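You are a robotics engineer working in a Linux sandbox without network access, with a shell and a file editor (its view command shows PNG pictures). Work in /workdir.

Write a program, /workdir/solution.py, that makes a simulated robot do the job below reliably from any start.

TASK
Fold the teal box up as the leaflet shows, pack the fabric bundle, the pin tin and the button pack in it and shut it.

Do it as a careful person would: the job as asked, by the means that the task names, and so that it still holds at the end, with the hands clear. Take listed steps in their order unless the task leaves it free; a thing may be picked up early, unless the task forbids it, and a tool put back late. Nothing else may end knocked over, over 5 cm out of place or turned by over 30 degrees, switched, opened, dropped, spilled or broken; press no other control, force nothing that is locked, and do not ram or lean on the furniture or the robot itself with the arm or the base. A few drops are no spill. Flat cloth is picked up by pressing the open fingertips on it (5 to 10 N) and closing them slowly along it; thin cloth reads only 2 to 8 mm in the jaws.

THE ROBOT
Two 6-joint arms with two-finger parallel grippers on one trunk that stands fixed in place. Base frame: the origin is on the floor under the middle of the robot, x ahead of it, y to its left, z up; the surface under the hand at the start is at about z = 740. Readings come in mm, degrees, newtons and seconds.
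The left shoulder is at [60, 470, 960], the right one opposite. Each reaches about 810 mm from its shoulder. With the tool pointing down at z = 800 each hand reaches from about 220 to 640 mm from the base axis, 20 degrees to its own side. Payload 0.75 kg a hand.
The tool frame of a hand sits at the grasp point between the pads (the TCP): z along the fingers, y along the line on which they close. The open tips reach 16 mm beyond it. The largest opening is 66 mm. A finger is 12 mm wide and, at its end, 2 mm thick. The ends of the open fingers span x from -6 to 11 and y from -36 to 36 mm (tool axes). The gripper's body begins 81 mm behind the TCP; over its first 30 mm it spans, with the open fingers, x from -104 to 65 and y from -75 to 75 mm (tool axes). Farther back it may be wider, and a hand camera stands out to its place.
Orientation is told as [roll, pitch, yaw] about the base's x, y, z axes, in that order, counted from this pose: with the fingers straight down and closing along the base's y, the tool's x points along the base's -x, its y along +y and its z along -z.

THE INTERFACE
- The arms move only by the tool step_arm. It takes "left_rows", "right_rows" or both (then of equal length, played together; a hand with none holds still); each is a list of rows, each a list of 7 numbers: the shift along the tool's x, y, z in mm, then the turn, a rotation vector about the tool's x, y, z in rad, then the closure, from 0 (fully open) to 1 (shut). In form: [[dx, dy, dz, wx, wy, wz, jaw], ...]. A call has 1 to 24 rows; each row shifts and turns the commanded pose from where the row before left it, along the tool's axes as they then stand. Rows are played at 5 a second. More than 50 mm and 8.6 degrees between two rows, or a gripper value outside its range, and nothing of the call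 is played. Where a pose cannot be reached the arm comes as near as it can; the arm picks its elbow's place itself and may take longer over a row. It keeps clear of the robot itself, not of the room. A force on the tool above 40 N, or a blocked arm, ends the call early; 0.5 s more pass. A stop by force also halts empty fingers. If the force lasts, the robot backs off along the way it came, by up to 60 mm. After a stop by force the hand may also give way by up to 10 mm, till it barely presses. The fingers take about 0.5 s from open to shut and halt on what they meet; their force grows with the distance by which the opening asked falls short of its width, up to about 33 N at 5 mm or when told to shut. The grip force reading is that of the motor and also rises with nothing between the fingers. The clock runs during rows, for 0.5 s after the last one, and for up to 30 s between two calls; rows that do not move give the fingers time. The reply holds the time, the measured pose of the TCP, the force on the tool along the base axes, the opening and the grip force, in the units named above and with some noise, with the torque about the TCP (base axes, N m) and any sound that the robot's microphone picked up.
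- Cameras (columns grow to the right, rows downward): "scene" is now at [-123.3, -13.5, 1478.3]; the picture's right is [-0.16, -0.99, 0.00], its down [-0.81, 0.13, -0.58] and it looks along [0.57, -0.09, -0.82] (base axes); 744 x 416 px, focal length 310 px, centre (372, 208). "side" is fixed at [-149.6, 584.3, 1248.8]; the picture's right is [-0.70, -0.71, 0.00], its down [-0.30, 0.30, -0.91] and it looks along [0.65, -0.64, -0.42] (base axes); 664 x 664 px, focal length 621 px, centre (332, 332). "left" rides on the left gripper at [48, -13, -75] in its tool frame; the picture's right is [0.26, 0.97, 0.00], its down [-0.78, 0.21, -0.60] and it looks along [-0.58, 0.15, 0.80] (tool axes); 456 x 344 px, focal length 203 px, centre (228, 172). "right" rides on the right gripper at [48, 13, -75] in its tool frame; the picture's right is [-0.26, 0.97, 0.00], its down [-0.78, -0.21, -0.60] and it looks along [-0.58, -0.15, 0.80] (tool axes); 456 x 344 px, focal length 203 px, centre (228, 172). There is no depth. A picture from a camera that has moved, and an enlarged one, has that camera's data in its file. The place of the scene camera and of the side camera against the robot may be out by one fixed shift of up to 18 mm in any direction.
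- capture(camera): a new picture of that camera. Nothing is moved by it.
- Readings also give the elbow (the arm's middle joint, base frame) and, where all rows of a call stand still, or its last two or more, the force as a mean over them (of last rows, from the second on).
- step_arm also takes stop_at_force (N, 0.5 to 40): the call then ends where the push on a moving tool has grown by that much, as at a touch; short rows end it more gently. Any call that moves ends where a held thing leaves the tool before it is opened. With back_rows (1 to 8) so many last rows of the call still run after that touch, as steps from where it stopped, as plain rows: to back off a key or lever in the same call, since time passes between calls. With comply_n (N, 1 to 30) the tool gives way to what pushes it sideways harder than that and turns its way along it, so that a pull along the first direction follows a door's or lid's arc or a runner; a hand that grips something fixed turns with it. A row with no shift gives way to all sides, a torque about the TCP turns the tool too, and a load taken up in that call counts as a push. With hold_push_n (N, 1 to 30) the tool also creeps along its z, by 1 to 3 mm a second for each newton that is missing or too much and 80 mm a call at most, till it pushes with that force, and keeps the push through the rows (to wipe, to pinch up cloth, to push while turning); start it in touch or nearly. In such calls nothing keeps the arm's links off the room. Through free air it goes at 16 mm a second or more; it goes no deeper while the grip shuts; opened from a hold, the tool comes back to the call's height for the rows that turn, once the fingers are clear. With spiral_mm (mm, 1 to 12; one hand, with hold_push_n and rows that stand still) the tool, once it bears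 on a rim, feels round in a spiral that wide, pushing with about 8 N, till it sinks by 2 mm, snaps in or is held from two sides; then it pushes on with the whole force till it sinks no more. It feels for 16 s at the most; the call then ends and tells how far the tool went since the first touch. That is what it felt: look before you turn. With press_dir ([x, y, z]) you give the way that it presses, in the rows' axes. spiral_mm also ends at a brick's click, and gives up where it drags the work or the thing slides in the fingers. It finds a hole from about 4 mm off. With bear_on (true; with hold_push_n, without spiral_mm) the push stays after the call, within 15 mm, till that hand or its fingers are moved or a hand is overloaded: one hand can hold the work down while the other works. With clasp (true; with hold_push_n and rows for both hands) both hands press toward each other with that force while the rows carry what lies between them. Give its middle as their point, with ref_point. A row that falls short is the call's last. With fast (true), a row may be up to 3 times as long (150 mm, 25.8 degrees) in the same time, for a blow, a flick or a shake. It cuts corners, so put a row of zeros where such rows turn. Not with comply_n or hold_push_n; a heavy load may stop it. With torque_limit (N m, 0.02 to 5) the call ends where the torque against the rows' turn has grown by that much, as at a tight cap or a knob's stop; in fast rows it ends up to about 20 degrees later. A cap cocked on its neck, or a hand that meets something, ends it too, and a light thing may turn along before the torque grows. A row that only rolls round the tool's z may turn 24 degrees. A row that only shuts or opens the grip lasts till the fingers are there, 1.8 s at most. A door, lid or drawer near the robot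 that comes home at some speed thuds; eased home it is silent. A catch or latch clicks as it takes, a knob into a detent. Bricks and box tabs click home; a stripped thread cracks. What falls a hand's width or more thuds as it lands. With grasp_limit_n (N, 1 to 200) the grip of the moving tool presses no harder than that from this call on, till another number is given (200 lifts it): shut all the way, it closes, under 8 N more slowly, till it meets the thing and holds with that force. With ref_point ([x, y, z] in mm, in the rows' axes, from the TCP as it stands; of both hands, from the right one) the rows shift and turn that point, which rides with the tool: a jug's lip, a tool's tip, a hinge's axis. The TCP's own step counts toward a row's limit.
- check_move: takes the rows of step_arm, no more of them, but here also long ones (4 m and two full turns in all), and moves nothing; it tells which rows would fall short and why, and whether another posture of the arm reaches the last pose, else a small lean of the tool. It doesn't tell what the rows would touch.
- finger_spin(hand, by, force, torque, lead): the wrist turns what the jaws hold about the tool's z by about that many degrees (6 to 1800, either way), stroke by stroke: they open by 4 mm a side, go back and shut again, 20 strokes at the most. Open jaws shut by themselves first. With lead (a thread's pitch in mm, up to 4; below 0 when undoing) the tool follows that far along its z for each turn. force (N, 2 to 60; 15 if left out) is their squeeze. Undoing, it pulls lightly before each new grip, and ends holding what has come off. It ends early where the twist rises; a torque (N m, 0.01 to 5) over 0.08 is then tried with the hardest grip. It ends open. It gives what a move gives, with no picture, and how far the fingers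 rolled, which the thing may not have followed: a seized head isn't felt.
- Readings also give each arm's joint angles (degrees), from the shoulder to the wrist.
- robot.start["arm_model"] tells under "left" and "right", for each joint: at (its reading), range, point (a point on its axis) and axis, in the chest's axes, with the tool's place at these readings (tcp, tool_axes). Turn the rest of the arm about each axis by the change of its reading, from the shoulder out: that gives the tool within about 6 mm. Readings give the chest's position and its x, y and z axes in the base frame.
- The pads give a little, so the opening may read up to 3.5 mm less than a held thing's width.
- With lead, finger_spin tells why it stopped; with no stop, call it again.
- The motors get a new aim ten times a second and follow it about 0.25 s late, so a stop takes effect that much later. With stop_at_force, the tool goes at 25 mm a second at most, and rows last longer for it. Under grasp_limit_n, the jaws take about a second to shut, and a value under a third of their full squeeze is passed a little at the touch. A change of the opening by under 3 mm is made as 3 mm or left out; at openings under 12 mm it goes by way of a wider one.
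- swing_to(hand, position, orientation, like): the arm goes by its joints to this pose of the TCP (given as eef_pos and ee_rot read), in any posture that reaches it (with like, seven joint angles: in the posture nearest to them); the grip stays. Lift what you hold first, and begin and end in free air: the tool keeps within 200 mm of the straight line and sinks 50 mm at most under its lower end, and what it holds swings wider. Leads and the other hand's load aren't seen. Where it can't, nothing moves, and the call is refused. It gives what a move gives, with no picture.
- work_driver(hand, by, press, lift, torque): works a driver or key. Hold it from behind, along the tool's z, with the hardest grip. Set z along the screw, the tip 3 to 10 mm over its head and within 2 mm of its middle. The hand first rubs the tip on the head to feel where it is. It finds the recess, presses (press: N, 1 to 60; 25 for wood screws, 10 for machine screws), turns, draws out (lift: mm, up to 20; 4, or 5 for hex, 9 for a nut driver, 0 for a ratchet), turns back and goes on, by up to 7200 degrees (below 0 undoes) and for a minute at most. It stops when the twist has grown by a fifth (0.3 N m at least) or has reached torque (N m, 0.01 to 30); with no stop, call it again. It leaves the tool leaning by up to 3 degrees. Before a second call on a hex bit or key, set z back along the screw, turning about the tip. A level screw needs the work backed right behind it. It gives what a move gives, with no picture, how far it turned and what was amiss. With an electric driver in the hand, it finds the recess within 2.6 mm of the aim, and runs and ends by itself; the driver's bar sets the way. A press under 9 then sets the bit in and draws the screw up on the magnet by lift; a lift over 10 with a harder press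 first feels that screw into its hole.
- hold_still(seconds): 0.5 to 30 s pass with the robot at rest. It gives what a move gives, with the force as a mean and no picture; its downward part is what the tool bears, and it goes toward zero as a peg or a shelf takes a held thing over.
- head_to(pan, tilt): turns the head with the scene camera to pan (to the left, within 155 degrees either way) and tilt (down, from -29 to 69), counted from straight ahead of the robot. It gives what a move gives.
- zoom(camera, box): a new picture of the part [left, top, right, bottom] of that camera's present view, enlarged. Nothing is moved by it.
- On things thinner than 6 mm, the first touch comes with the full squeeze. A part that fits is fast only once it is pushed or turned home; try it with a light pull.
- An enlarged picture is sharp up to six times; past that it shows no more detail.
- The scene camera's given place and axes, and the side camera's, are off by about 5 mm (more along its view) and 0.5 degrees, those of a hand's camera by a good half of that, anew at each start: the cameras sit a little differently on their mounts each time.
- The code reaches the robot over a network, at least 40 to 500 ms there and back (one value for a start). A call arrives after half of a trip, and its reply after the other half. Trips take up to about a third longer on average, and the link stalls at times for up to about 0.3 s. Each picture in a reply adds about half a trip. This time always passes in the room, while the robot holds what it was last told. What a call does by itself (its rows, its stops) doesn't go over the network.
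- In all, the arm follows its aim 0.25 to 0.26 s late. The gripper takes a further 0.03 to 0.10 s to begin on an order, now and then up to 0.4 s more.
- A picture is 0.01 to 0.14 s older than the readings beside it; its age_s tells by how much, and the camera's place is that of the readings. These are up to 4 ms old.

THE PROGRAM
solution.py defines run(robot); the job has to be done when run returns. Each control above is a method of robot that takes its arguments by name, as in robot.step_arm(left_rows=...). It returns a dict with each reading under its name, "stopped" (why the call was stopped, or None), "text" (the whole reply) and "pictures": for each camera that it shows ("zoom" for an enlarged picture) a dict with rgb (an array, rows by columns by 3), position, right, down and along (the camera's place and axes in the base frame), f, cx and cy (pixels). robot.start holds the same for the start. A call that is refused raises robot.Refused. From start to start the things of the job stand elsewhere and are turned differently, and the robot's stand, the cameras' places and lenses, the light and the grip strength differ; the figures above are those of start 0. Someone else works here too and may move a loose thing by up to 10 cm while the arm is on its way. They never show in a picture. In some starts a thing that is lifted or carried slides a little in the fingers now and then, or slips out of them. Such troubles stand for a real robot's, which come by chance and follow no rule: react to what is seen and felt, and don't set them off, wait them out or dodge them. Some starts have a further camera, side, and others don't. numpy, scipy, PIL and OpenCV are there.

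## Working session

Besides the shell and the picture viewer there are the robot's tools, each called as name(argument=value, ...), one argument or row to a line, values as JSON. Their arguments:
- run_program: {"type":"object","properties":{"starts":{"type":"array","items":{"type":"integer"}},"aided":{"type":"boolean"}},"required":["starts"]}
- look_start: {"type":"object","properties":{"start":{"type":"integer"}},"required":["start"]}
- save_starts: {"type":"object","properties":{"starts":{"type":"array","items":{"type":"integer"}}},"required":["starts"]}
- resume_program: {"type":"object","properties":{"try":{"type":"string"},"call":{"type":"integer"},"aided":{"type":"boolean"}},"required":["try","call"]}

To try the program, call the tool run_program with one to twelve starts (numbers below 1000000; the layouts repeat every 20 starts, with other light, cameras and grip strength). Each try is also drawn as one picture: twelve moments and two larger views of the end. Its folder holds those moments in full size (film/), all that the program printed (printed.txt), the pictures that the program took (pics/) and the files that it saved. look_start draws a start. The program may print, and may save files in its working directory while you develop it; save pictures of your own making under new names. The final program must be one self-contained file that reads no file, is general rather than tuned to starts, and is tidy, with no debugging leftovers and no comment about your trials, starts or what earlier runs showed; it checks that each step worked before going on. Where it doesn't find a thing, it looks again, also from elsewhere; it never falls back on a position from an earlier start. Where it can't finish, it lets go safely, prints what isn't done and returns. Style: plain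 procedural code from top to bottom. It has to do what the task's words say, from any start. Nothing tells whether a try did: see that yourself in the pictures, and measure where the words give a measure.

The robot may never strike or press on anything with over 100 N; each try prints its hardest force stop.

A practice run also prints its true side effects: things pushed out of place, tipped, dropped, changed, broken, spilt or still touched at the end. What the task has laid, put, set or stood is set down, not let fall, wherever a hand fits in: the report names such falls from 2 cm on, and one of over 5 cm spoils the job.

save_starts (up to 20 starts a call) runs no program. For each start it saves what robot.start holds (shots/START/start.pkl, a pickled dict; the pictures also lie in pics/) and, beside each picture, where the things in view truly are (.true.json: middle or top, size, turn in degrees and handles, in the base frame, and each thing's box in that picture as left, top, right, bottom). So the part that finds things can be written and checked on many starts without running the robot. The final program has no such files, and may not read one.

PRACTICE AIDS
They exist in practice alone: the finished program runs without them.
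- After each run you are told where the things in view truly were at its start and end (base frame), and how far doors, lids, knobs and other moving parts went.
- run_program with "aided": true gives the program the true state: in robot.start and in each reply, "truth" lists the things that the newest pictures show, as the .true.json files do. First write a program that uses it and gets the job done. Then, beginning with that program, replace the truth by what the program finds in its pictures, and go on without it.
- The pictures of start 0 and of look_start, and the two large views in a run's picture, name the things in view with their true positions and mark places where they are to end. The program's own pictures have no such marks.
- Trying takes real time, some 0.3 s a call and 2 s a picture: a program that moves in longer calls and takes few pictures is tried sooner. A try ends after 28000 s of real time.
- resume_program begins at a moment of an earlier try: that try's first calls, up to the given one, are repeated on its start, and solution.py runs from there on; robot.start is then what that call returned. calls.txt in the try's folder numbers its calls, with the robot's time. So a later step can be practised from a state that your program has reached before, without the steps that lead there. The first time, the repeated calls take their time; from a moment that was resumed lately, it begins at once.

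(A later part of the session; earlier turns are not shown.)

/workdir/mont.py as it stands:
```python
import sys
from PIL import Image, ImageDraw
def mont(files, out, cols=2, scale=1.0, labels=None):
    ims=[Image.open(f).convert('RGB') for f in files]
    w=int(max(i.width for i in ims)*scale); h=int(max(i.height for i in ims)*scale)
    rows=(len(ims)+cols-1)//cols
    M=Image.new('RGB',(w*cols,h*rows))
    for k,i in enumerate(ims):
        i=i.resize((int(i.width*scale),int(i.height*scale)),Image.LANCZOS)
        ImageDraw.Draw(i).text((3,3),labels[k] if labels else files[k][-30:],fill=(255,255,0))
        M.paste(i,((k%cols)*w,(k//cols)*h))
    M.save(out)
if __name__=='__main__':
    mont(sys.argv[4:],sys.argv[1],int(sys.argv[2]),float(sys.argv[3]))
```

```bash
cd /workdir && cat dev/pack.py dev/main.py && cat pic.py
```

```text
# ---------------------------------------------------------------- finding the things to pack

THICK = 18.0


def rectangle(x0, x1, y):
    return np.array([(x0, -y), (x1, -y), (x1, y), (x0, y)], float)


# half length, half width and corner radius; colour; its patches seen from above, and how far down they go; place and turn in the tray
ITEMS = {
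    "fabric bundle": dict(shape=(42.5, 25, 0), colour="red", patches=[rectangle(-42.5, -11, 25), rectangle(11, 42.5, 25)], depth=6, home=(0, 31, 0)),
    "pin tin": dict(shape=(25.5, 25.5, 25.5), colour="blue", patches=[25.5 * np.c_[cosd(np.arange(0, 360, 20)), sind(np.arange(0, 360, 20))]],
                    depth=6, home=(-25, -27, 0)),
    "button pack": dict(shape=(27.5, 20, 0), colour="yellow", patches=[rectangle(-27.5, 27.5, 20)], depth=THICK, home=(35, -29, 0)),
}


def colour_patches(picture, colour):
    """Numbers the patches of a colour that lie on the pale table or on the card, each filled out to its convex hull."""
    rgb = balanced(picture)
    r, g, b = np.moveaxis(rgb / (rgb.mean(2, keepdims=True) + 0.03), 2, 0)
    mask = {"red": r - g - np.abs(g - b) > 0.3, "blue": b - np.maximum(r, g) > 0.3, "yellow": np.minimum(r, g) - b > 0.45}[colour]
    patches = np.zeros(mask.shape, np.int32)
    contours, _ = cv2.findContours(np.uint8(ndimage.binary_opening(mask, np.ones((2, 2)))), cv2.RETR_EXTERNAL, cv2.CHAIN_APPROX_SIMPLE)
    for hull in map(cv2.convexHull, contours):
        (x, y), radius = cv2.minEnclosingCircle(hull)
        around = np.radians(np.arange(0, 360, 10))
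        if np.median(ndimage.map_coordinates(r - b, [y + 2 * radius * np.sin(around), x + 2 * radius * np.cos(around)], order=0, mode="nearest")) < 0.3:
            cv2.fillConvexPoly(patches, hull, 1)
    return ndimage.label(patches)[0]


def in_tray(place):
    return np.abs((place[:2] - state["box"][0][:2]) @ state["box"][1][:2, :2]).max() < 72


def ground(place):
    return TABLE + CARD * in_tray(place)


def item_match(picture, patches, name, place):
    """The overlap of a thing, so placed, with the coloured patches that it touches; from 0 to 1."""
    item, top = ITEMS[name], ground(place) + THICK
    cover = np.zeros(patches.shape, np.uint8)
    for corners in item["patches"]:
        flat = place[:2] + corners @ rz(place[2])[:2, :2].T
        pixels = project(picture, [(*p, z) for p in flat for z in (top, top - item["depth"])]) - 0.5
        cv2.fillConvexPoly(cover, np.int32(cv2.convexHull(np.float32(np.clip(pixels, -2000, 2000))) * 16), 1, shift=4)
    shared = np.bincount(patches[cover > 0], minlength=patches.max() + 1)
    sizes = np.bincount(patches.ravel())
    touched = (shared > 0.2 * sizes)[1:] | (shared > 0.2 * shared.sum())[1:]
    return shared[1:].sum() / max(1, shared[0] + np.where(touched, sizes[1:], shared[1:]).sum())


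def fit_item(picture, name):
    """Overlap and place (x, y, angle) of each patch in a picture that may be this thing, the best first."""
    patches = np.pad(colour_patches(picture, ITEMS[name]["colour"]), 100)
    picture = dict(picture, cx=picture["cx"] + 100, cy=picture["cy"] + 100)
    fits = []
    for number, (rows, columns) in enumerate(ndimage.find_objects(patches), 1):
        pixels = np.argwhere(patches[rows, columns] == number)[:, ::-1] + [columns.start + 0.5, rows.start + 0.5]
        flat = on_level(picture, pixels, TABLE + THICK)[:, :2]
        middle = flat.mean(0)
        if not 500 < cv2.contourArea(cv2.convexHull(np.float32(flat))) < 6000 or np.linalg.norm(middle - state["box"][0][:2]) > 580:
            continue
        margin = 2 * max(rows.stop - rows.start, columns.stop - columns.start)
        x0, y0 = max(0, columns.start - margin), max(0, rows.start - margin)
        part, view = patches[y0:rows.stop + margin, x0:columns.stop + margin], dict(picture, cx=picture["cx"] - x0, cy=picture["cy"] - y0)

        def score(x):
            return item_match(view, part, name, x)

        offset = ITEMS[name]["patches"][0].mean(0)
        x = max((np.r_[middle - rz(a)[:2, :2] @ offset, a] for a in np.radians(np.arange(0, 360, 15))), key=score)
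        best = score(x)
        for step in (4, 2, 1, 0.5):
            for way in list(np.diag([step, step, step / 40])) * 3:
                for sign in (1, -1):
                    while (trial := score(x + sign * way)) > best:
                        x, best = x + sign * way, trial
        fits.append((best, x))
    return sorted(fits, key=lambda fit: -fit[0])


def spot_item(camera, name):
    """The thing's place as one camera sees it; None if it doesn't."""
    fits = fit_item(take(camera), name)
    if camera == "scene":
        closer = [fit_item(take(camera, np.r_[place[:2], TABLE + THICK], 80), name) for score, place in fits[:2] if score > 0.25]
        fits = sorted(sum(closer, []), key=lambda fit: -fit[0])
    spotted(camera, name, fits)
    if fits and fits[0][0] > 0.55:
        state["items"][name] = fits[0][1]
        return fits[0][1]
    return None


def find_item(name):
    """Looks for a thing with the scene camera and with the left hand's, which goes from place to place until it is found."""
    p, R, gap = rest_station("left")
    for shift in ((0, 0, 0), (-80, -70, 0), (130, -60, 0), (0, -260, 0), (40, 150, 0)):
        move(left=(p + shift, R, gap), swing=True, speed=45)
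        for camera in ("scene", "left"):
            place = spot_item(camera, name)
            if place is not None:
                return place
    raise Trouble(f"the {name} isn't to be seen")


# ---------------------------------------------------------------- packing

GRIP_HEIGHT = 5.0
PLATFORM = (-320, 0, 0, 500, 700, 0, 830)


def obstacles(but):
    """Upright blocks (x, y, angle, half length, half width, corner radius, top): the robot's platform, the tray's walls, the other things."""
    angle = box_place()[2]
    walls = [(*on_box(x, y, 0)[:2], angle, length, width, 0, TABLE + 53) for x, y, length, width in
             ((SIDE_HINGE, 0, 1.5, 87), (-SIDE_HINGE, 0, 1.5, 87), (0, SANDWICH, 83, 5), (0, 86, 83, 2))]
    return [PLATFORM] + walls + [(*place, *ITEMS[name]["shape"], ground(place) + THICK) for name, place in state["items"].items() if name != but]


def clearance(points, blocks):
    least = np.inf
    for x, y, angle, length, width, radius, top in blocks:
        out = np.abs((points[:, :2] - [x, y]) @ rz(angle)[:2, :2]) - [length - radius, width - radius]
        beside = np.linalg.norm(np.maximum(out, 0), axis=1) + np.minimum(out.max(1), 0) - radius
        least = min(least, np.maximum(beside, points[:, 2] - top).min())
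    return least


def hand_points(p, R, gap):
    """Points on the outsides of the fingers and on the corners of the gripper's body."""
    fingers = [(x * (5 + 0.37 * s), y * (gap / 2 + 2 + 0.45 * s), -s) for s in range(0, 61, 4) for x in (-1, 0, 1) for y in (-1, 1)]
    body = [(x, side * y, -97) for x, y in ((-110, 22), (-70, 22), (-32, 75), (28, 75), (62, 22)) for side in (-1, 1)]
    return p + np.array(fingers + body) @ R.T


def item_points(name, place):
    length, width, radius = ITEMS[name]["shape"]
    a = np.arange(5, 360, 10)
    rim = np.c_[np.clip(2 * cosd(a), -1, 1) * (length - radius) + radius * cosd(a), np.clip(2 * sind(a), -1, 1) * (width - radius) + radius * sind(a)]
    return np.c_[place[:2] + np.r_[rim, [(0, 0)]] @ rz(place[2])[:2, :2].T, np.full(len(a) + 1, TABLE)]


def heading_of(p):
    return np.arctan2(*(p[:2] - SHOULDER["left"][:2])[::-1])


def carrying_at(xy, height, roll, lean, gap):
    """The left fingers round a thing whose bottom is at this height; rolled from the arm's heading, leaning about the line they close on."""
    return np.r_[xy[:2], height + GRIP_HEIGHT], rz(heading_of(xy) + roll) @ ry(np.radians(lean)) @ DOWN, gap


def grip_rolls(name, place, across):
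    """The rolls at which the fingers close across the thing's width (0) or its length (1)."""
    turns = np.arange(0, 360, 30) if ITEMS[name]["shape"][2] else np.array([0, 180]) + 90 * across
    return [roll for roll in wrap(place[2] + np.radians(turns) - heading_of(place)) if abs(roll) < np.radians(160)]


def best_grip(name, place, across, lean, play):
    """Cost and roll of the best way to have the fingers, `play` wider than the thing, round it at a place."""
    options = [(np.inf, 0)]
    for roll in grip_rolls(name, place, across):
        station = carrying_at(place, ground(place), roll, lean, 2 * ITEMS[name]["shape"][1 - across] + play)
        q, reach = posture("left", *station[:2]), wrist_reach("left", *station[:2])
        if q is not None and reach < 584 and abs(q[4]) > 0.35 and abs(q[5]) < 2.9:
            points = hand_points(*station)
            blocks = obstacles(name)
            room = min(clearance(points, blocks[1:]), clearance(points, blocks[:1]) - 12)
            if room > -4:
                options.append((3 * max(0, 8 - room) + max(0, reach - 560) / 2 + abs(roll) + abs(lean) / 5, roll))
    return min(options)


def plan_carry(name, place, targets, leans):
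    """The cheapest way to carry a thing to one of the targets: (across, lean, roll there, target, roll at the target); None if there is none."""
    plans = []
    for across in (0, 1) if ITEMS[name]["shape"][1] < ITEMS[name]["shape"][0] < 30 else (0,):
        for lean in leans:
            cost, roll = best_grip(name, place, across, lean, 12)
            for target in targets if cost < np.inf else ():
                more, last_roll = best_grip(name, target, across, lean, 6)
                plans.append((cost + more + 6 * across + 5 * state["tried"].count((name, across, lean)), across, lean, roll, target, last_roll))
    best = min(plans, key=lambda plan: plan[0], default=[np.inf])
    return best[1:] if best[0] < np.inf else None


def choose_plan(name, place):
    """Straight to the thing's place in the tray, or to another free one there, or else first to a handier place on the table."""
    def free(targets, room):
        return [target for target in targets if clearance(item_points(name, target), obstacles(name)) > room]

    def tray(x, y, angle):
        return np.r_[on_box(x, y, 0)[:2], box_place()[2] + np.radians(angle)]

    home = free([tray(*ITEMS[name]["home"])], 2)
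    targets = home or free([tray(x, y, a) for x in range(-42, 43, 6) for y in range(-36, 49, 6) for a in (0, 90)], 3)
    table = free([np.array([x, y, a]) for x in (400, 480) for y in (220, 300, 380) for a in np.radians([0, 45, 90, 135])], 35)
    return plan_carry(name, place, targets, range(-20, 21, 10)) or plan_carry(name, place, table if targets else [], range(-36, 37, 12))


def hover(name):
    """Brings the open fingers over a thing; returns the plan for carrying it."""
    place = state["items"][name]
    plan = choose_plan(name, place)
    if plan is None:
        raise Trouble(f"the fingers can't get round the {name}")
    p, R, gap = carrying_at(place, ground(place), plan[2], plan[1], OPENING)
    move(left=(p - 100 * R[:, 2], R, gap), swing=True, speed=45, within=3)
    return plan


def pick_up(name):
    """Follows a thing until the hand's camera agrees on where it lies, then grips it; returns the plan for carrying it."""
    for _ in range(5):
        last = state["items"][name]
        hover(name)
        locate_lid()
        place = spot_item("left", name)
        if place is None:
            find_item(name)
        elif np.linalg.norm((place - last)[:2]) < 12:
            break
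    else:
        raise Trouble(f"the {name} doesn't stay where it was seen")
    plan = across, lean, roll, _, _ = hover(name)
    state["tried"].append((name, across, lean))
    width = 2 * ITEMS[name]["shape"][1 - across]
    p, R, gap = carrying_at(place, ground(place), roll, lean, min(OPENING, width + (10 if in_tray(place) else 18)))
    move(left=(p - 24 * R[:, 2], R, gap), speed=20, within=1)
    closer = spot_item("left", name)
    if closer is None or np.linalg.norm((closer - place)[:2]) > 5:
        raise Trouble(f"the {name} is no longer under the fingers")
    move(left=(p, R, gap), speed=8, within=2)
    move(left=[(p, R, 0)] * 7, grasp_limit_n=10)
    debug(f"gripped a{across} l{lean} r{np.degrees(roll):.0f}")
    if abs(state["reply"]["left_width"] - width + 1) > 7:
        raise Trouble(f"the {name} isn't between the fingers")
    return plan


def holding():
    return state["reply"]["left_width"] > 25 and "left the tool" not in (state["reply"]["stopped"] or "")


def set_down(station):
    move(left=lifted(station, 24), speed=10, within=1)
    if not holding():
        raise Trouble("the thing has slipped out of the fingers")
    move(left=[station, pushing(station, 0, 0, -2)], speed=6)
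    state["carrying"] = False
    debug("set")
    (p, R), gap = tip("left"), state["reply"]["left_width"] + 8
    move(left=[(p, R, 0)] + [(p, R, gap)] * 2, grasp_limit_n=200)
    move(left=(p + [0, 0, 30], R, gap), speed=8)
    park("left")


def carry(name):
    """Takes a thing over the table and the tray's wall to its place; if it can't get there, it puts the thing back."""
    _, lean, roll, target, last_roll = pick_up(name)
    place, way = state["items"][name], []
    for share in np.linspace(0, 1, 13):
        at = place + share * (target - place)
        near_box = np.linalg.norm(at[:2] - state["box"][0][:2]) < 185
        way.append(carrying_at(at, TABLE + (66 if near_box else 28), roll + share * (last_roll - roll), lean, 0))
    state["carrying"] = True
    try:
        move(left=way, speed=22, swivel=6, within=1.5)
    except Trouble:
        if holding():
            reached = np.argmin([np.linalg.norm(p - tip("left")[0]) for p, _, _ in way])
            move(left=way[reached::-1], speed=22, swivel=6)
            set_down(carrying_at(place, ground(place), roll, lean, 0))
        raise
    set_down(carrying_at(target, ground(target), last_roll, lean, 0))
    state["set_down"].add((name, in_tray(target)))


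def packed(name):
    """A thing that has merely fallen into the tray is still to be set in its place, if the fingers get round it."""
    place = find_item(name)
    x, y, _ = ((item_points(name, place) - state["box"][0]) @ state["box"][1]).T
    if np.abs(x).max() > 75 or y.min() < -66 or y.max() > 84:
        return False
    return (name, True) in state["set_down"] or [grip[0] for grip in state["tried"]].count(name) > 3 or choose_plan(name, place) is None


def pack():
    """Packs the things one by one, then checks on all of them once more."""
    for name in ITEMS:
        spot_item("scene", name)
    for name in [*ITEMS, *ITEMS]:
        repeat_until(lambda: packed(name), lambda: carry(name), f"the {name} isn't in the box", 6)
    locate_lid()


# ---------------------------------------------------------------- the job

STEPS = [("find the flat box", calibrate), ("fold up the sides", raise_sides), ("fold in the ears", tuck_ears),
         ("fold and latch the front wall", close_front), ("fold the back wall, the wings and the flap", prepare_lid),
         ("pack the three things", pack), ("shut the lid", close_box)]


def run(the_robot):
    begin(the_robot)
    for number, (what, step) in enumerate(STEPS):
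        try:
            step()
        except (Trouble, robot.Refused, np.linalg.LinAlgError) as trouble:
            withdraw()
            print(f"Stopped, as {trouble}. Not done: " + "; ".join(left for left, _ in STEPS[number:]) + ".")
            return
        print(f"Done: {what}.")
#!/usr/bin/env python3
"""pic.py RUN START cols scale call... : montage (/tmp/m.png) of the zoom/capture pictures taken at these calls"""
import sys,glob
from mont import mont
d=f'runs/{sys.argv[1]}_start{sys.argv[2]}'
calls=[int(l.split()[0]) for l in open(d+'/calls.txt') if l.split()[-1] in('zoom','capture')]
files=sorted((f for f in glob.glob(d+'/pics/*.png') if int(f.split('/')[-1].split('_')[0])>0),key=lambda f:int(f.split('/')[-1].split('_')[0]))
m=dict(zip(calls[-len(files):],files[-len(calls):]))
want=[int(x) for x in sys.argv[5:]]
mont([m[c] for c in want],'/tmp/m.png',int(sys.argv[3]),float(sys.argv[4]),[str(c) for c in want]); print(len(calls),len(files))
```

```bash
cd /workdir && cat dev/track.py && sed -n 150,420p runs/064_start44/calls.txt | awk '{printf "%s:%s:%s ", $1,$2,substr($4,1,4)}' && ls runs/064_start44 runs/064_start44/pics | head -20
```

```text
# ---------------------------------------------------------------- the box as it is being folded

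def mirrored(half):
    return half + [(-x, y) for x, y in reversed(half)]


# name: (panel it hangs on, a point of its crease, the way from the crease into the panel, outline), all on the flat blank
PANELS = {
    "floor": (None, None, None, mirrored([(81.5, -86.6), (81.5, 86.5)])),
    "front": ("floor", (0, -86.6), (0, -1), mirrored([(83, -137.8), (83, -86.6)])),
    "top": ("front", (0, -137.8), (0, -1), mirrored([(78.6, -144.4), (78.6, -137.8)])),
    "inner": ("top", (0, -144.4), (0, -1), mirrored([(75.7, -193), (78.3, -144.4)])),
    "back": ("floor", (0, 86.5), (0, 1), mirrored([(81.5, 86.5), (81.5, 137.4)])),
    "lid": ("back", (0, 137.4), (0, 1), mirrored([(77.2, 137.4), (77.2, 300.8)])),
    "flap": ("lid", (0, 300.8), (0, 1), mirrored([(72.3, 300.8), (60.7, 343.8)])),
}
for sign, where in ((1, "near"), (-1, "far")):
    for name, parent, crease, way, corners in (
            ("side", "floor", (81.5, 0), (1, 0), [(81.5, -84), (132.5, -84), (132.5, 84), (81.5, 84)]),
            ("front ear", where + " side", (0, -83.2), (0, -1), [(85, -84), (85, -143), (120.3, -143), (130.3, -123), (130.3, -84)]),
            ("back ear", where + " side", (0, 83.2), (0, 1), [(85, 84), (130.3, 84), (130.3, 121.4), (120.3, 141.7), (85, 141.7)]),
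            ("wing", "lid", (77.2, 0), (1, 0), [(77.2, 143.6), (91.8, 149), (111.8, 175), (120, 191.6), (120, 277.4), (77.2, 293.8)])):
        PANELS[f"{where} {name}"] = (parent, (sign * crease[0], crease[1]), (sign * way[0], way[1]), [(sign * x, y) for x, y in corners])


def panel_frame(name, angles):
    """Turn and shift that carry points of the flat blank to where the panel is, in the box's frame."""
    parent, crease, way, _ = PANELS[name]
    if parent is None:
        return np.eye(3), np.zeros(3)
    R, shift = panel_frame(parent, angles)
    crease = np.r_[crease, CARD / 2]
    fold = turn(np.radians(angles.get(name, 0.0)) * np.array([way[1], -way[0], 0]))
    return R @ fold, shift + R @ (crease - fold @ crease)


def on_panel(name, angles, point):
    R, shift = panel_frame(name, angles)
    return np.asarray(point, float) @ R.T + shift


def cut_edges():
    """Points along the card's cut edges, each with its outward direction and the number of its panel."""
    points = []
    for number, (_, _, _, corners) in enumerate(PANELS.values()):
        corners = np.array(corners, float)
        for a, b in zip(corners, np.roll(corners, 1, 0)):
            outward = unit([b[1] - a[1], a[0] - b[0]])
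            outward *= np.sign(outward @ (a - corners.mean(0)))
            count = max(1, round(np.linalg.norm(b - a) / EDGE_STEP))
            for s in (np.arange(count) + 0.5) / count:
                p = a + s * (b - a)
                if not any(inside_panel(other, p + 4 * outward) for other in PANELS if joined(other, list(PANELS)[number])):
                    points.append([*p, CARD / 2, *outward, 0, number])
    points = np.array(points)
    return points[:, :3], points[:, 3:6], points[:, 6].astype(int)


def joined(a, b):
    return PANELS[a][0] == b or PANELS[b][0] == a


def inside_panel(name, point):
    return cv2.pointPolygonTest(np.float32(PANELS[name][3]), (float(point[0]), float(point[1])), False) >= 0


def panel_map():
    """The number of the panel at each square millimetre of the flat blank; -1 beside it."""
    numbers = np.full((750, 480), -1, np.int16)
    for number, (_, _, _, corners) in enumerate(PANELS.values()):
        cv2.fillPoly(numbers, [np.round(corners - MAP_CORNER).astype(np.int32)], number)
    return numbers


CREASES = [name for name in PANELS if name != "floor"]
MOST_FOLDED = {"top": 100, "inner": 115}
CHAINS = [{"front": range(0, 95, 9), "top": range(0, 101, 20), "inner": range(0, 111, 22)}, {"back": range(0, 95, 6), "lid": range(0, 95, 6)}]
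EDGE_STEP = 5.0
EDGES = cut_edges()
PANEL_MAP = panel_map()
SLABS = [np.array([(x, y, z) for x, y in corners for z in (CARD / 2, CARD)]) for _, _, _, corners in PANELS.values()]


def balanced(picture):
    """The picture's colours as shares of the table's colour."""
    rgb = cv2.GaussianBlur(picture["rgb"].astype(np.float32), (0, 0), 0.6)
    light = rgb.min(2) > np.percentile(rgb.min(2), 70)
    return rgb / np.median(rgb[light], 0)


def box_evidence(picture):
    """Per pixel: how much it looks like a face of the card (or, below zero, like none), and like a cut edge."""
    rgb = balanced(picture)
    r, g, b = np.moveaxis(rgb, 2, 0)
    grey = rgb.mean(2)
    tint = (np.minimum(g, b) - r) / (grey + 0.08)
    face = np.clip((tint - 0.3) / 0.2, -1, 1)
    robot_part = cv2.morphologyEx(np.uint8((grey < 0.4) & (np.abs(tint) < 0.2)), cv2.MORPH_OPEN, np.ones((7, 7), np.uint8))
    walled_in = ndimage.binary_fill_holes(ndimage.binary_closing(face > 0, iterations=3)) & (face < 0)
    patches = cv2.morphologyEx(np.uint8(walled_in), cv2.MORPH_OPEN, np.ones((7, 7), np.uint8))
    known = cv2.dilate(robot_part | patches, np.ones((5, 5), np.uint8)) == 0
    warm = (r - g) / (grey + 0.08)
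    edge = np.clip(cv2.morphologyEx(warm, cv2.MORPH_TOPHAT, np.ones((9, 9), np.uint8)) / 0.3 - 0.4, -0.4, 1)
    return np.float32(face * known), np.float32(cv2.GaussianBlur(edge * known, (0, 0), 0.8))


def box_match(picture, evidence, place, angles):
    """How well the box, so placed and folded, explains the picture; in pixels."""
    origin, B = blank_frame(place)
    frames = [panel_frame(name, angles) for name in PANELS]
    turns = np.array([B @ R for R, _ in frames])
    shifts = np.array([origin + B @ shift for _, shift in frames])
    cover = np.zeros(evidence[0].shape, np.uint8)
    for slab, R, shift in zip(SLABS, turns, shifts):
        hull = cv2.convexHull(np.float32(project(picture, slab @ R.T + shift) - 0.5))
        cv2.fillConvexPoly(cover, np.int32(hull * 16), 1, shift=4)
    points, outward, owner = EDGES
    points = np.einsum("nij,nj->ni", turns[owner], points) + shifts[owner]
    sight = picture["at"] - points
    distance = np.linalg.norm(sight, axis=1)
    facing = np.maximum((np.einsum("nij,nj->ni", turns[owner], outward) * sight).sum(1), 0) / distance
    flat, toward = (points - shifts[:, None]) @ turns, sight @ turns
    share = (CARD / 2 - flat[..., 2]) / np.where(np.abs(toward[..., 2]) < 1e-6, 1e-6, toward[..., 2])
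    hit = np.clip(flat[..., :2] + share[..., None] * toward[..., :2] - MAP_CORNER, 0, [479, 749]).astype(int)
    hidden = ((share * distance > 2) & (PANEL_MAP[hit[..., 1], hit[..., 0]] == np.arange(len(PANELS))[:, None])).any(0)
    area = ~hidden * facing * CARD * EDGE_STEP * (picture["f"] / distance) ** 2
    pixels = project(picture, points)[:, ::-1].T - 0.5
    face, edge = (ndimage.map_coordinates(e, pixels, order=1) for e in evidence)
    return cv2.mean(evidence[0], cover)[0] * cv2.countNonZero(cover) + area @ (3 * edge - face), cover


def fit_box(pictures, place, angles, free):
    """The place and the `free` angles that explain the pictures best. The first picture alone fixes the place."""
    evidence = [box_evidence(picture) for picture in pictures]
    count = 3 + len(free)
    start = np.r_[place[:2], np.degrees(place[2]), [angles.get(name, 0.0) for name in free], np.zeros(2 * len(pictures) - 2)]
    known = {}

    def unpack(x):
        return np.r_[x[:2], np.radians(x[2])], {**angles, **dict(zip(free, np.clip(x[3:count], -5, [MOST_FOLDED.get(name, 150) for name in free])))}

    def match(k, x):
        slip = np.r_[0, 0, x[count:]][2 * k:2 * k + 2]
        key = (k, *x[:count], *slip)
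        if key not in known:
            picture = dict(pictures[k], at=pictures[k]["at"] + pictures[k]["axes"][:, :2] @ slip)
            known[key] = box_match(picture, evidence[k], *unpack(x))[0] - 3 * slip @ slip
        return known[key]

    def score(x):
        return sum(match(k, x) for k in range(len(pictures))) - 1.5 * np.abs(x - start)[3:count].sum()

    single = list(np.diag(np.r_[1, 1, 0.4, [1.2] * len(free), np.ones(len(start) - count)]))
    ways = single + [single[2] + single[0] * k for k in (-0.8, 0.8)]
    ways += [single[3 + i] - k * single[3 + j] for i, a in enumerate(free) for j, b in enumerate(free) if PANELS[b][0] == a for k in (1, 1.4)]
    x, best = start, score(start)
    for step in (8, 4, "chains", "sweep", 4, 2, "sweep", 2, 1, 0.5):
        if step in ("chains", "sweep"):
            for grid in CHAINS if step == "chains" else [{name: range(-4, 125, 4)} for name in free]:
                if set(grid) <= set(free):
                    trials = np.tile(x, (1 + np.prod([len(values) for values in grid.values()]), 1))
                    trials[1:, [3 + free.index(name) for name in grid]] = list(itertools.product(*grid.values()))
                    x = max(trials, key=score)
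                    best = score(x)
            continue
        for _ in range(8):
            before = best
            for way in ways:
                for sign in (1, -1):
                    while (trial := score(x + sign * step * way)) > best:
                        x, best = x + sign * step * way, trial
            if best == before:
                break
    place, angles = unpack(x)
    place = fit_box(pictures[:1], place, angles, ())[0] if len(pictures) > 1 else place
    return place, angles, agreement(pictures[0], evidence[0], place, angles)


def agreement(picture, evidence, place, angles):
    """The overlap of the box, so placed and folded, with the card in the picture; from 0 to 1."""
    cover = box_match(picture, evidence, place, angles)[1] > 0
    patches, _ = ndimage.label(evidence[0] > 0)
    card = np.isin(patches, patches[cover & (patches > 0)]) & (ndimage.distance_transform_edt(~cover) < 12)
    return np.sum(cover & card) / max(1, np.sum((cover & (evidence[0] != 0)) | card))


def box_place():
    origin, B = state["box"]
    return np.array([origin[0], origin[1], np.arctan2(B[1, 0], B[0, 0])])


def at_rest(hand):
    return np.linalg.norm(goal(hand)[0] - rest_station(hand)[0]) < 25


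def locate(*free, expect={}, expect_place=None):
    """Measures where the box stands and how far the named creases are folded; looks further if it isn't as expected."""
    place = box_place() if expect_place is None else expect_place
    angles = {**state["fold"], **expect}
    middle = blank_frame(place)[0] + blank_frame(place)[1] @ [0, 70, 50]
    for attempt in range(4):
        pictures = [take(name, middle, 330 if attempt else 220) for name in ["scene"] + [hand for hand in HANDS if at_rest(hand)]]
        guess = place
        if attempt > 1:
            around = [place + [dx, dy, a] for dx in (-70, 0, 70) for dy in (-70, 0, 70) for a in (0, -0.4, 0.4)]
            fits = [fit_box(pictures[:1], start, angles, ()) for start in around]
            guess = max(fits, key=lambda fit: fit[2] - 0.2 * abs(wrap(fit[0][2] - place[2])))[0]
        found_place, found, share = fit_box(pictures, guess, angles, state["loose"] if attempt else free)
        seen(pictures, found_place, found, state["loose"] if attempt else free, share)
        if share > 0.86:
            state.update(box=blank_frame(found_place), fold=found)
            return
    raise Trouble("the box doesn't look as it should")
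150:297.6:step 151:303.1:step 152:304.6:step 153:310.2:hold 154:312.7:step 155:314.4:step 156:315.5:step 157:316.6:step 158:317.6:step 159:318.7:step 160:324.2:step 161:325.7:step 162:331.4:hold 163:333.9:step 164:336.5:step 165:342.6:step 166:344.3:step 167:344.5:zoom 168:344.8:zoom 169:345.0:zoom 170:354.1:step 171:355.6:step 172:357.7:step 173:360.2:step 174:361.2:step 175:366.7:step 176:368.2:step 177:373.9:hold 178:376.4:step 179:377.7:step 180:378.7:step 181:379.8:step 182:385.3:step 183:386.8:step 184:392.4:hold 185:394.9:step 186:397.6:step 187:403.1:step 188:403.3:zoom 189:403.6:zoom 190:403.8:zoom 191:412.0:step 192:413.3:step 193:414.4:step 194:416.4:step 195:417.5:step 196:418.6:step 197:420.3:step 198:421.8:step 199:422.9:step 200:423.9:step 201:425.1:step 202:426.9:step 203:429.1:step 204:429.3:zoom 205:429.6:zoom 206:434.9:step 207:436.4:step 208:437.5:step 209:439.6:step 210:440.6:step 211:442.7:step 212:445.7:step 213:451.0:step 214:455.6:hold 215:457.9:step 216:459.2:step 217:463.5:step 218:463.6:zoom 219:463.9:zoom 220:469.5:step 221:471.6:step 222:471.7:zoom 223:472.0:zoom 224:474.6:step 225:476.0:step 226:480.7:step 227:483.0:step 228:486.4:step 229:486.6:zoom 230:491.6:step 231:494.9:step 232:496.8:step 233:498.9:step 234:499.9:step 235:502.4:step 236:504.1:step 237:509.6:step 238:510.5:step 239:510.6:zoom 240:510.9:zoom 241:517.4:step 242:519.1:step 243:520.2:step 244:521.3:step 245:522.4:step 246:523.4:step 247:524.5:step 248:530.0:step 249:531.0:step 250:532.4:step 251:536.6:step 252:538.1:step 253:540.0:step 254:543.9:step 255:544.1:zoom 256:544.4:zoom 257:544.6:zoom 258:552.3:step 259:553.6:step 260:554.7:step 261:555.7:step 262:556.8:step 263:559.7:step 264:561.2:step 265:563.0:step 266:564.1:step 267:566.0:step 268:569.5:step 269:573.8:step 270:575.1:step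 271:578.5:step 272:581.2:hold 273:584.7:step 274:586.6:step 275:588.5:step 276:592.2:step 277:592.3:zoom 278:592.6:zoom 279:592.8:zoom 280:602.0:step 281:603.5:step 282:604.6:step 283:606.9:step 284:611.8:step 285:613.1:step 286:614.1:step 287:615.2:step 288:618.1:step 289:619.2:step 290:620.3:step 291:621.8:step 292:627.2:step 293:629.0:step 294:633.7:hold 295:637.8:step 296:639.3:step 297:640.4:step 298:643.3:step 299:643.4:zoom 300:643.7:zoom 301:650.6:step 302:651.9:step 303:653.0:step 304:654.9:step 305:656.0:step 306:658.8:step 307:664.3:step 308:670.0:hold 309:673.8:step 310:674.9:step 311:680.0:step 312:680.2:zoom 313:680.5:zoom 314:686.4:step 315:687.7:step 316:689.8:step 317:690.9:step 318:697.1:step 319:698.4:step 320:703.0:hold 321:708.3:step 322:709.4:step 323:711.7:step 324:711.9:zoom 325:712.1:zoom 326:719.9:step 327:721.2:step 328:722.3:step 329:723.4:step 330:724.5:step 331:725.5:step 332:727.4:step 333:728.5:step 334:729.6:step 335:732.2:step 336:737.1:step 337:742.8:hold 338:746.9:step 339:748.0:step 340:750.0:step 341:750.1:zoom 342:750.4:zoom 343:756.2:step 344:758.0:step 345:759.7:step 346:765.0:step 347:765.2:zoom 348:765.5:zoom 349:765.9:zoom 350:776.5:step 351:778.0:step 352:779.1:step 353:780.2:step 354:782.6:step 355:787.0:step 356:788.3:step 357:789.4:step 358:791.2:step 359:792.3:step 360:793.4:step 361:794.5:step 362:795.6:step 363:798.2:step 364:803.1:step 365:808.8:hold 366:812.7:step 367:813.8:step 368:815.5:step 369:815.6:zoom 370:815.9:zoom 371:825.1:step 372:826.6:step 373:827.9:step 374:829.9:step 375:831.0:step 376:832.1:step 377:837.6:step 378:838.7:step 379:843.3:hold 380:848.4:step 381:849.5:step 382:855.0:step 383:856.5:step 384:856.6:zoom 385:856.9:zoom 386:864.8:step 387:866.1:step 388:867.5:step 389:868.6:step 390:869.7:step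 391:870.8:step 392:871.9:step 393:874.6:step 394:878.7:step 395:883.3:hold 396:886.4:step 397:887.5:step 398:888.7:step 399:893.0:step 400:893.1:zoom 401:893.4:zoom 402:898.7:step 403:904.0:step 404:904.1:zoom 405:904.4:zoom 406:904.6:zoom 407:908.5:capt 408:908.8:zoom 409:909.3:zoom 410:909.8:capt 411:910.1:zoom 412:910.5:capt 413:910.8:zoom 414:911.9:step 415:912.0:capt 416:912.4:zoom 417:912.8:zoom 418:916.8:step 419:917.9:step 420:919.2:step runs/064_start44:
calls.txt
film
film.png
pics
printed.txt
solution.py

runs/064_start44/pics:
000_left.json
000_left.png
000_right.json
000_right.png
000_scene.json
000_scene.png
000_side.json
000_side.png
004_scene.json
004_scene.png
005_zoom.json
```

```bash
cd /workdir && python3 pic.py 064 44 4 0.6 277 299 312 324 341 347 369 384 400 404 278 405
```

```text
145 145
```

View /tmp/m.png

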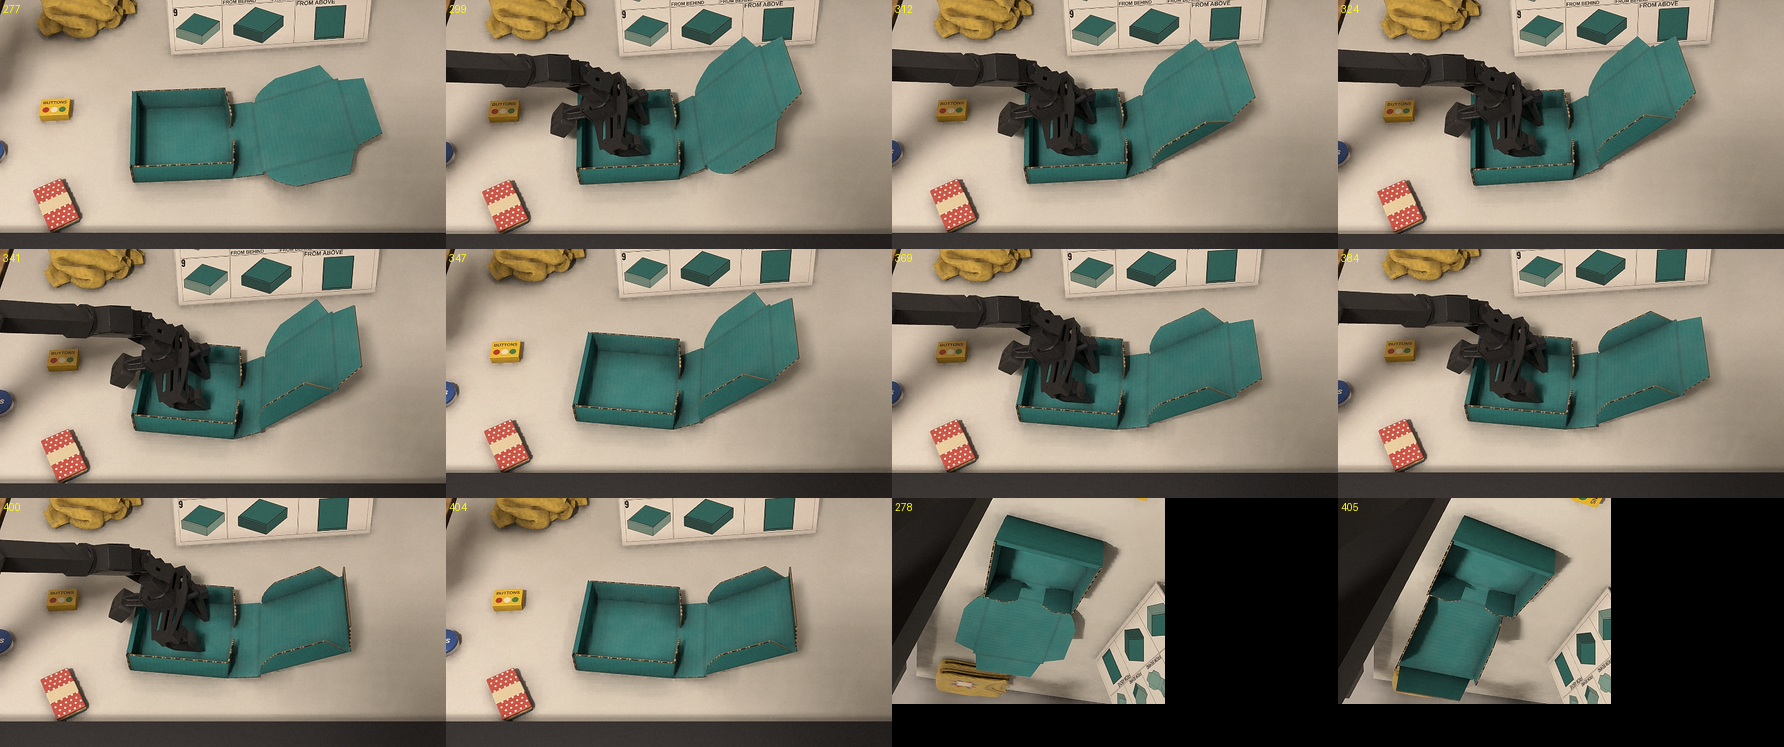

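```bash
cd /workdir && tail -75 runs/064_start44/calls.txt | awk '{printf "%s:%s:%s ", $1,$2,substr($4,1,4)}'; ls runs/064_start44/film
```

```text
535:1075.4:step 536:1079.6:step 537:1080.5:step 538:1080.6:capt 539:1080.9:zoom 540:1082.0:step 541:1082.2:capt 542:1082.5:zoom 543:1082.9:zoom 544:1084.1:step 545:1084.2:capt 546:1084.5:zoom 547:1085.6:step 548:1085.8:capt 549:1086.1:zoom 550:1086.4:zoom 551:1086.7:zoom 552:1087.0:zoom 553:1094.1:step 554:1095.4:step 555:1096.5:step 556:1097.7:step 557:1098.8:step 558:1099.9:step 559:1101.0:step 560:1102.1:step 561:1107.2:step 562:1108.9:step 563:1110.4:step 564:1112.1:step 565:1113.7:step 566:1118.8:step 567:1120.1:step 568:1121.8:step 569:1123.4:step 570:1127.2:step 571:1127.4:zoom 572:1127.7:zoom 573:1128.0:zoom 574:1136.2:step 575:1137.4:step 576:1138.5:step 577:1139.8:step 578:1140.9:step 579:1145.5:step 580:1147.3:step 581:1148.8:step 582:1150.5:step 583:1152.1:step 584:1157.2:step 585:1158.7:step 586:1160.4:step 587:1161.9:step 588:1165.7:step 589:1165.9:zoom 590:1166.2:zoom 591:1166.4:zoom 592:1174.7:step 593:1176.0:step 594:1177.1:step 595:1178.6:step 596:1179.7:step 597:1184.4:step 598:1186.1:step 599:1187.6:step 600:1189.4:step 601:1191.1:step 602:1195.7:step 603:1197.0:step 604:1198.7:step 605:1200.2:step 606:1204.1:step 607:1204.4:zoom 608:1204.6:zoom 609:1204.9:zoom 00_0s.png
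01_38s.png
02_87s.png
03_174s.png
04_288s.png
05_458s.png
06_634s.png
07_787s.png
08_910s.png
09_995s.png
10_1082s.png
11_1205s.png
```

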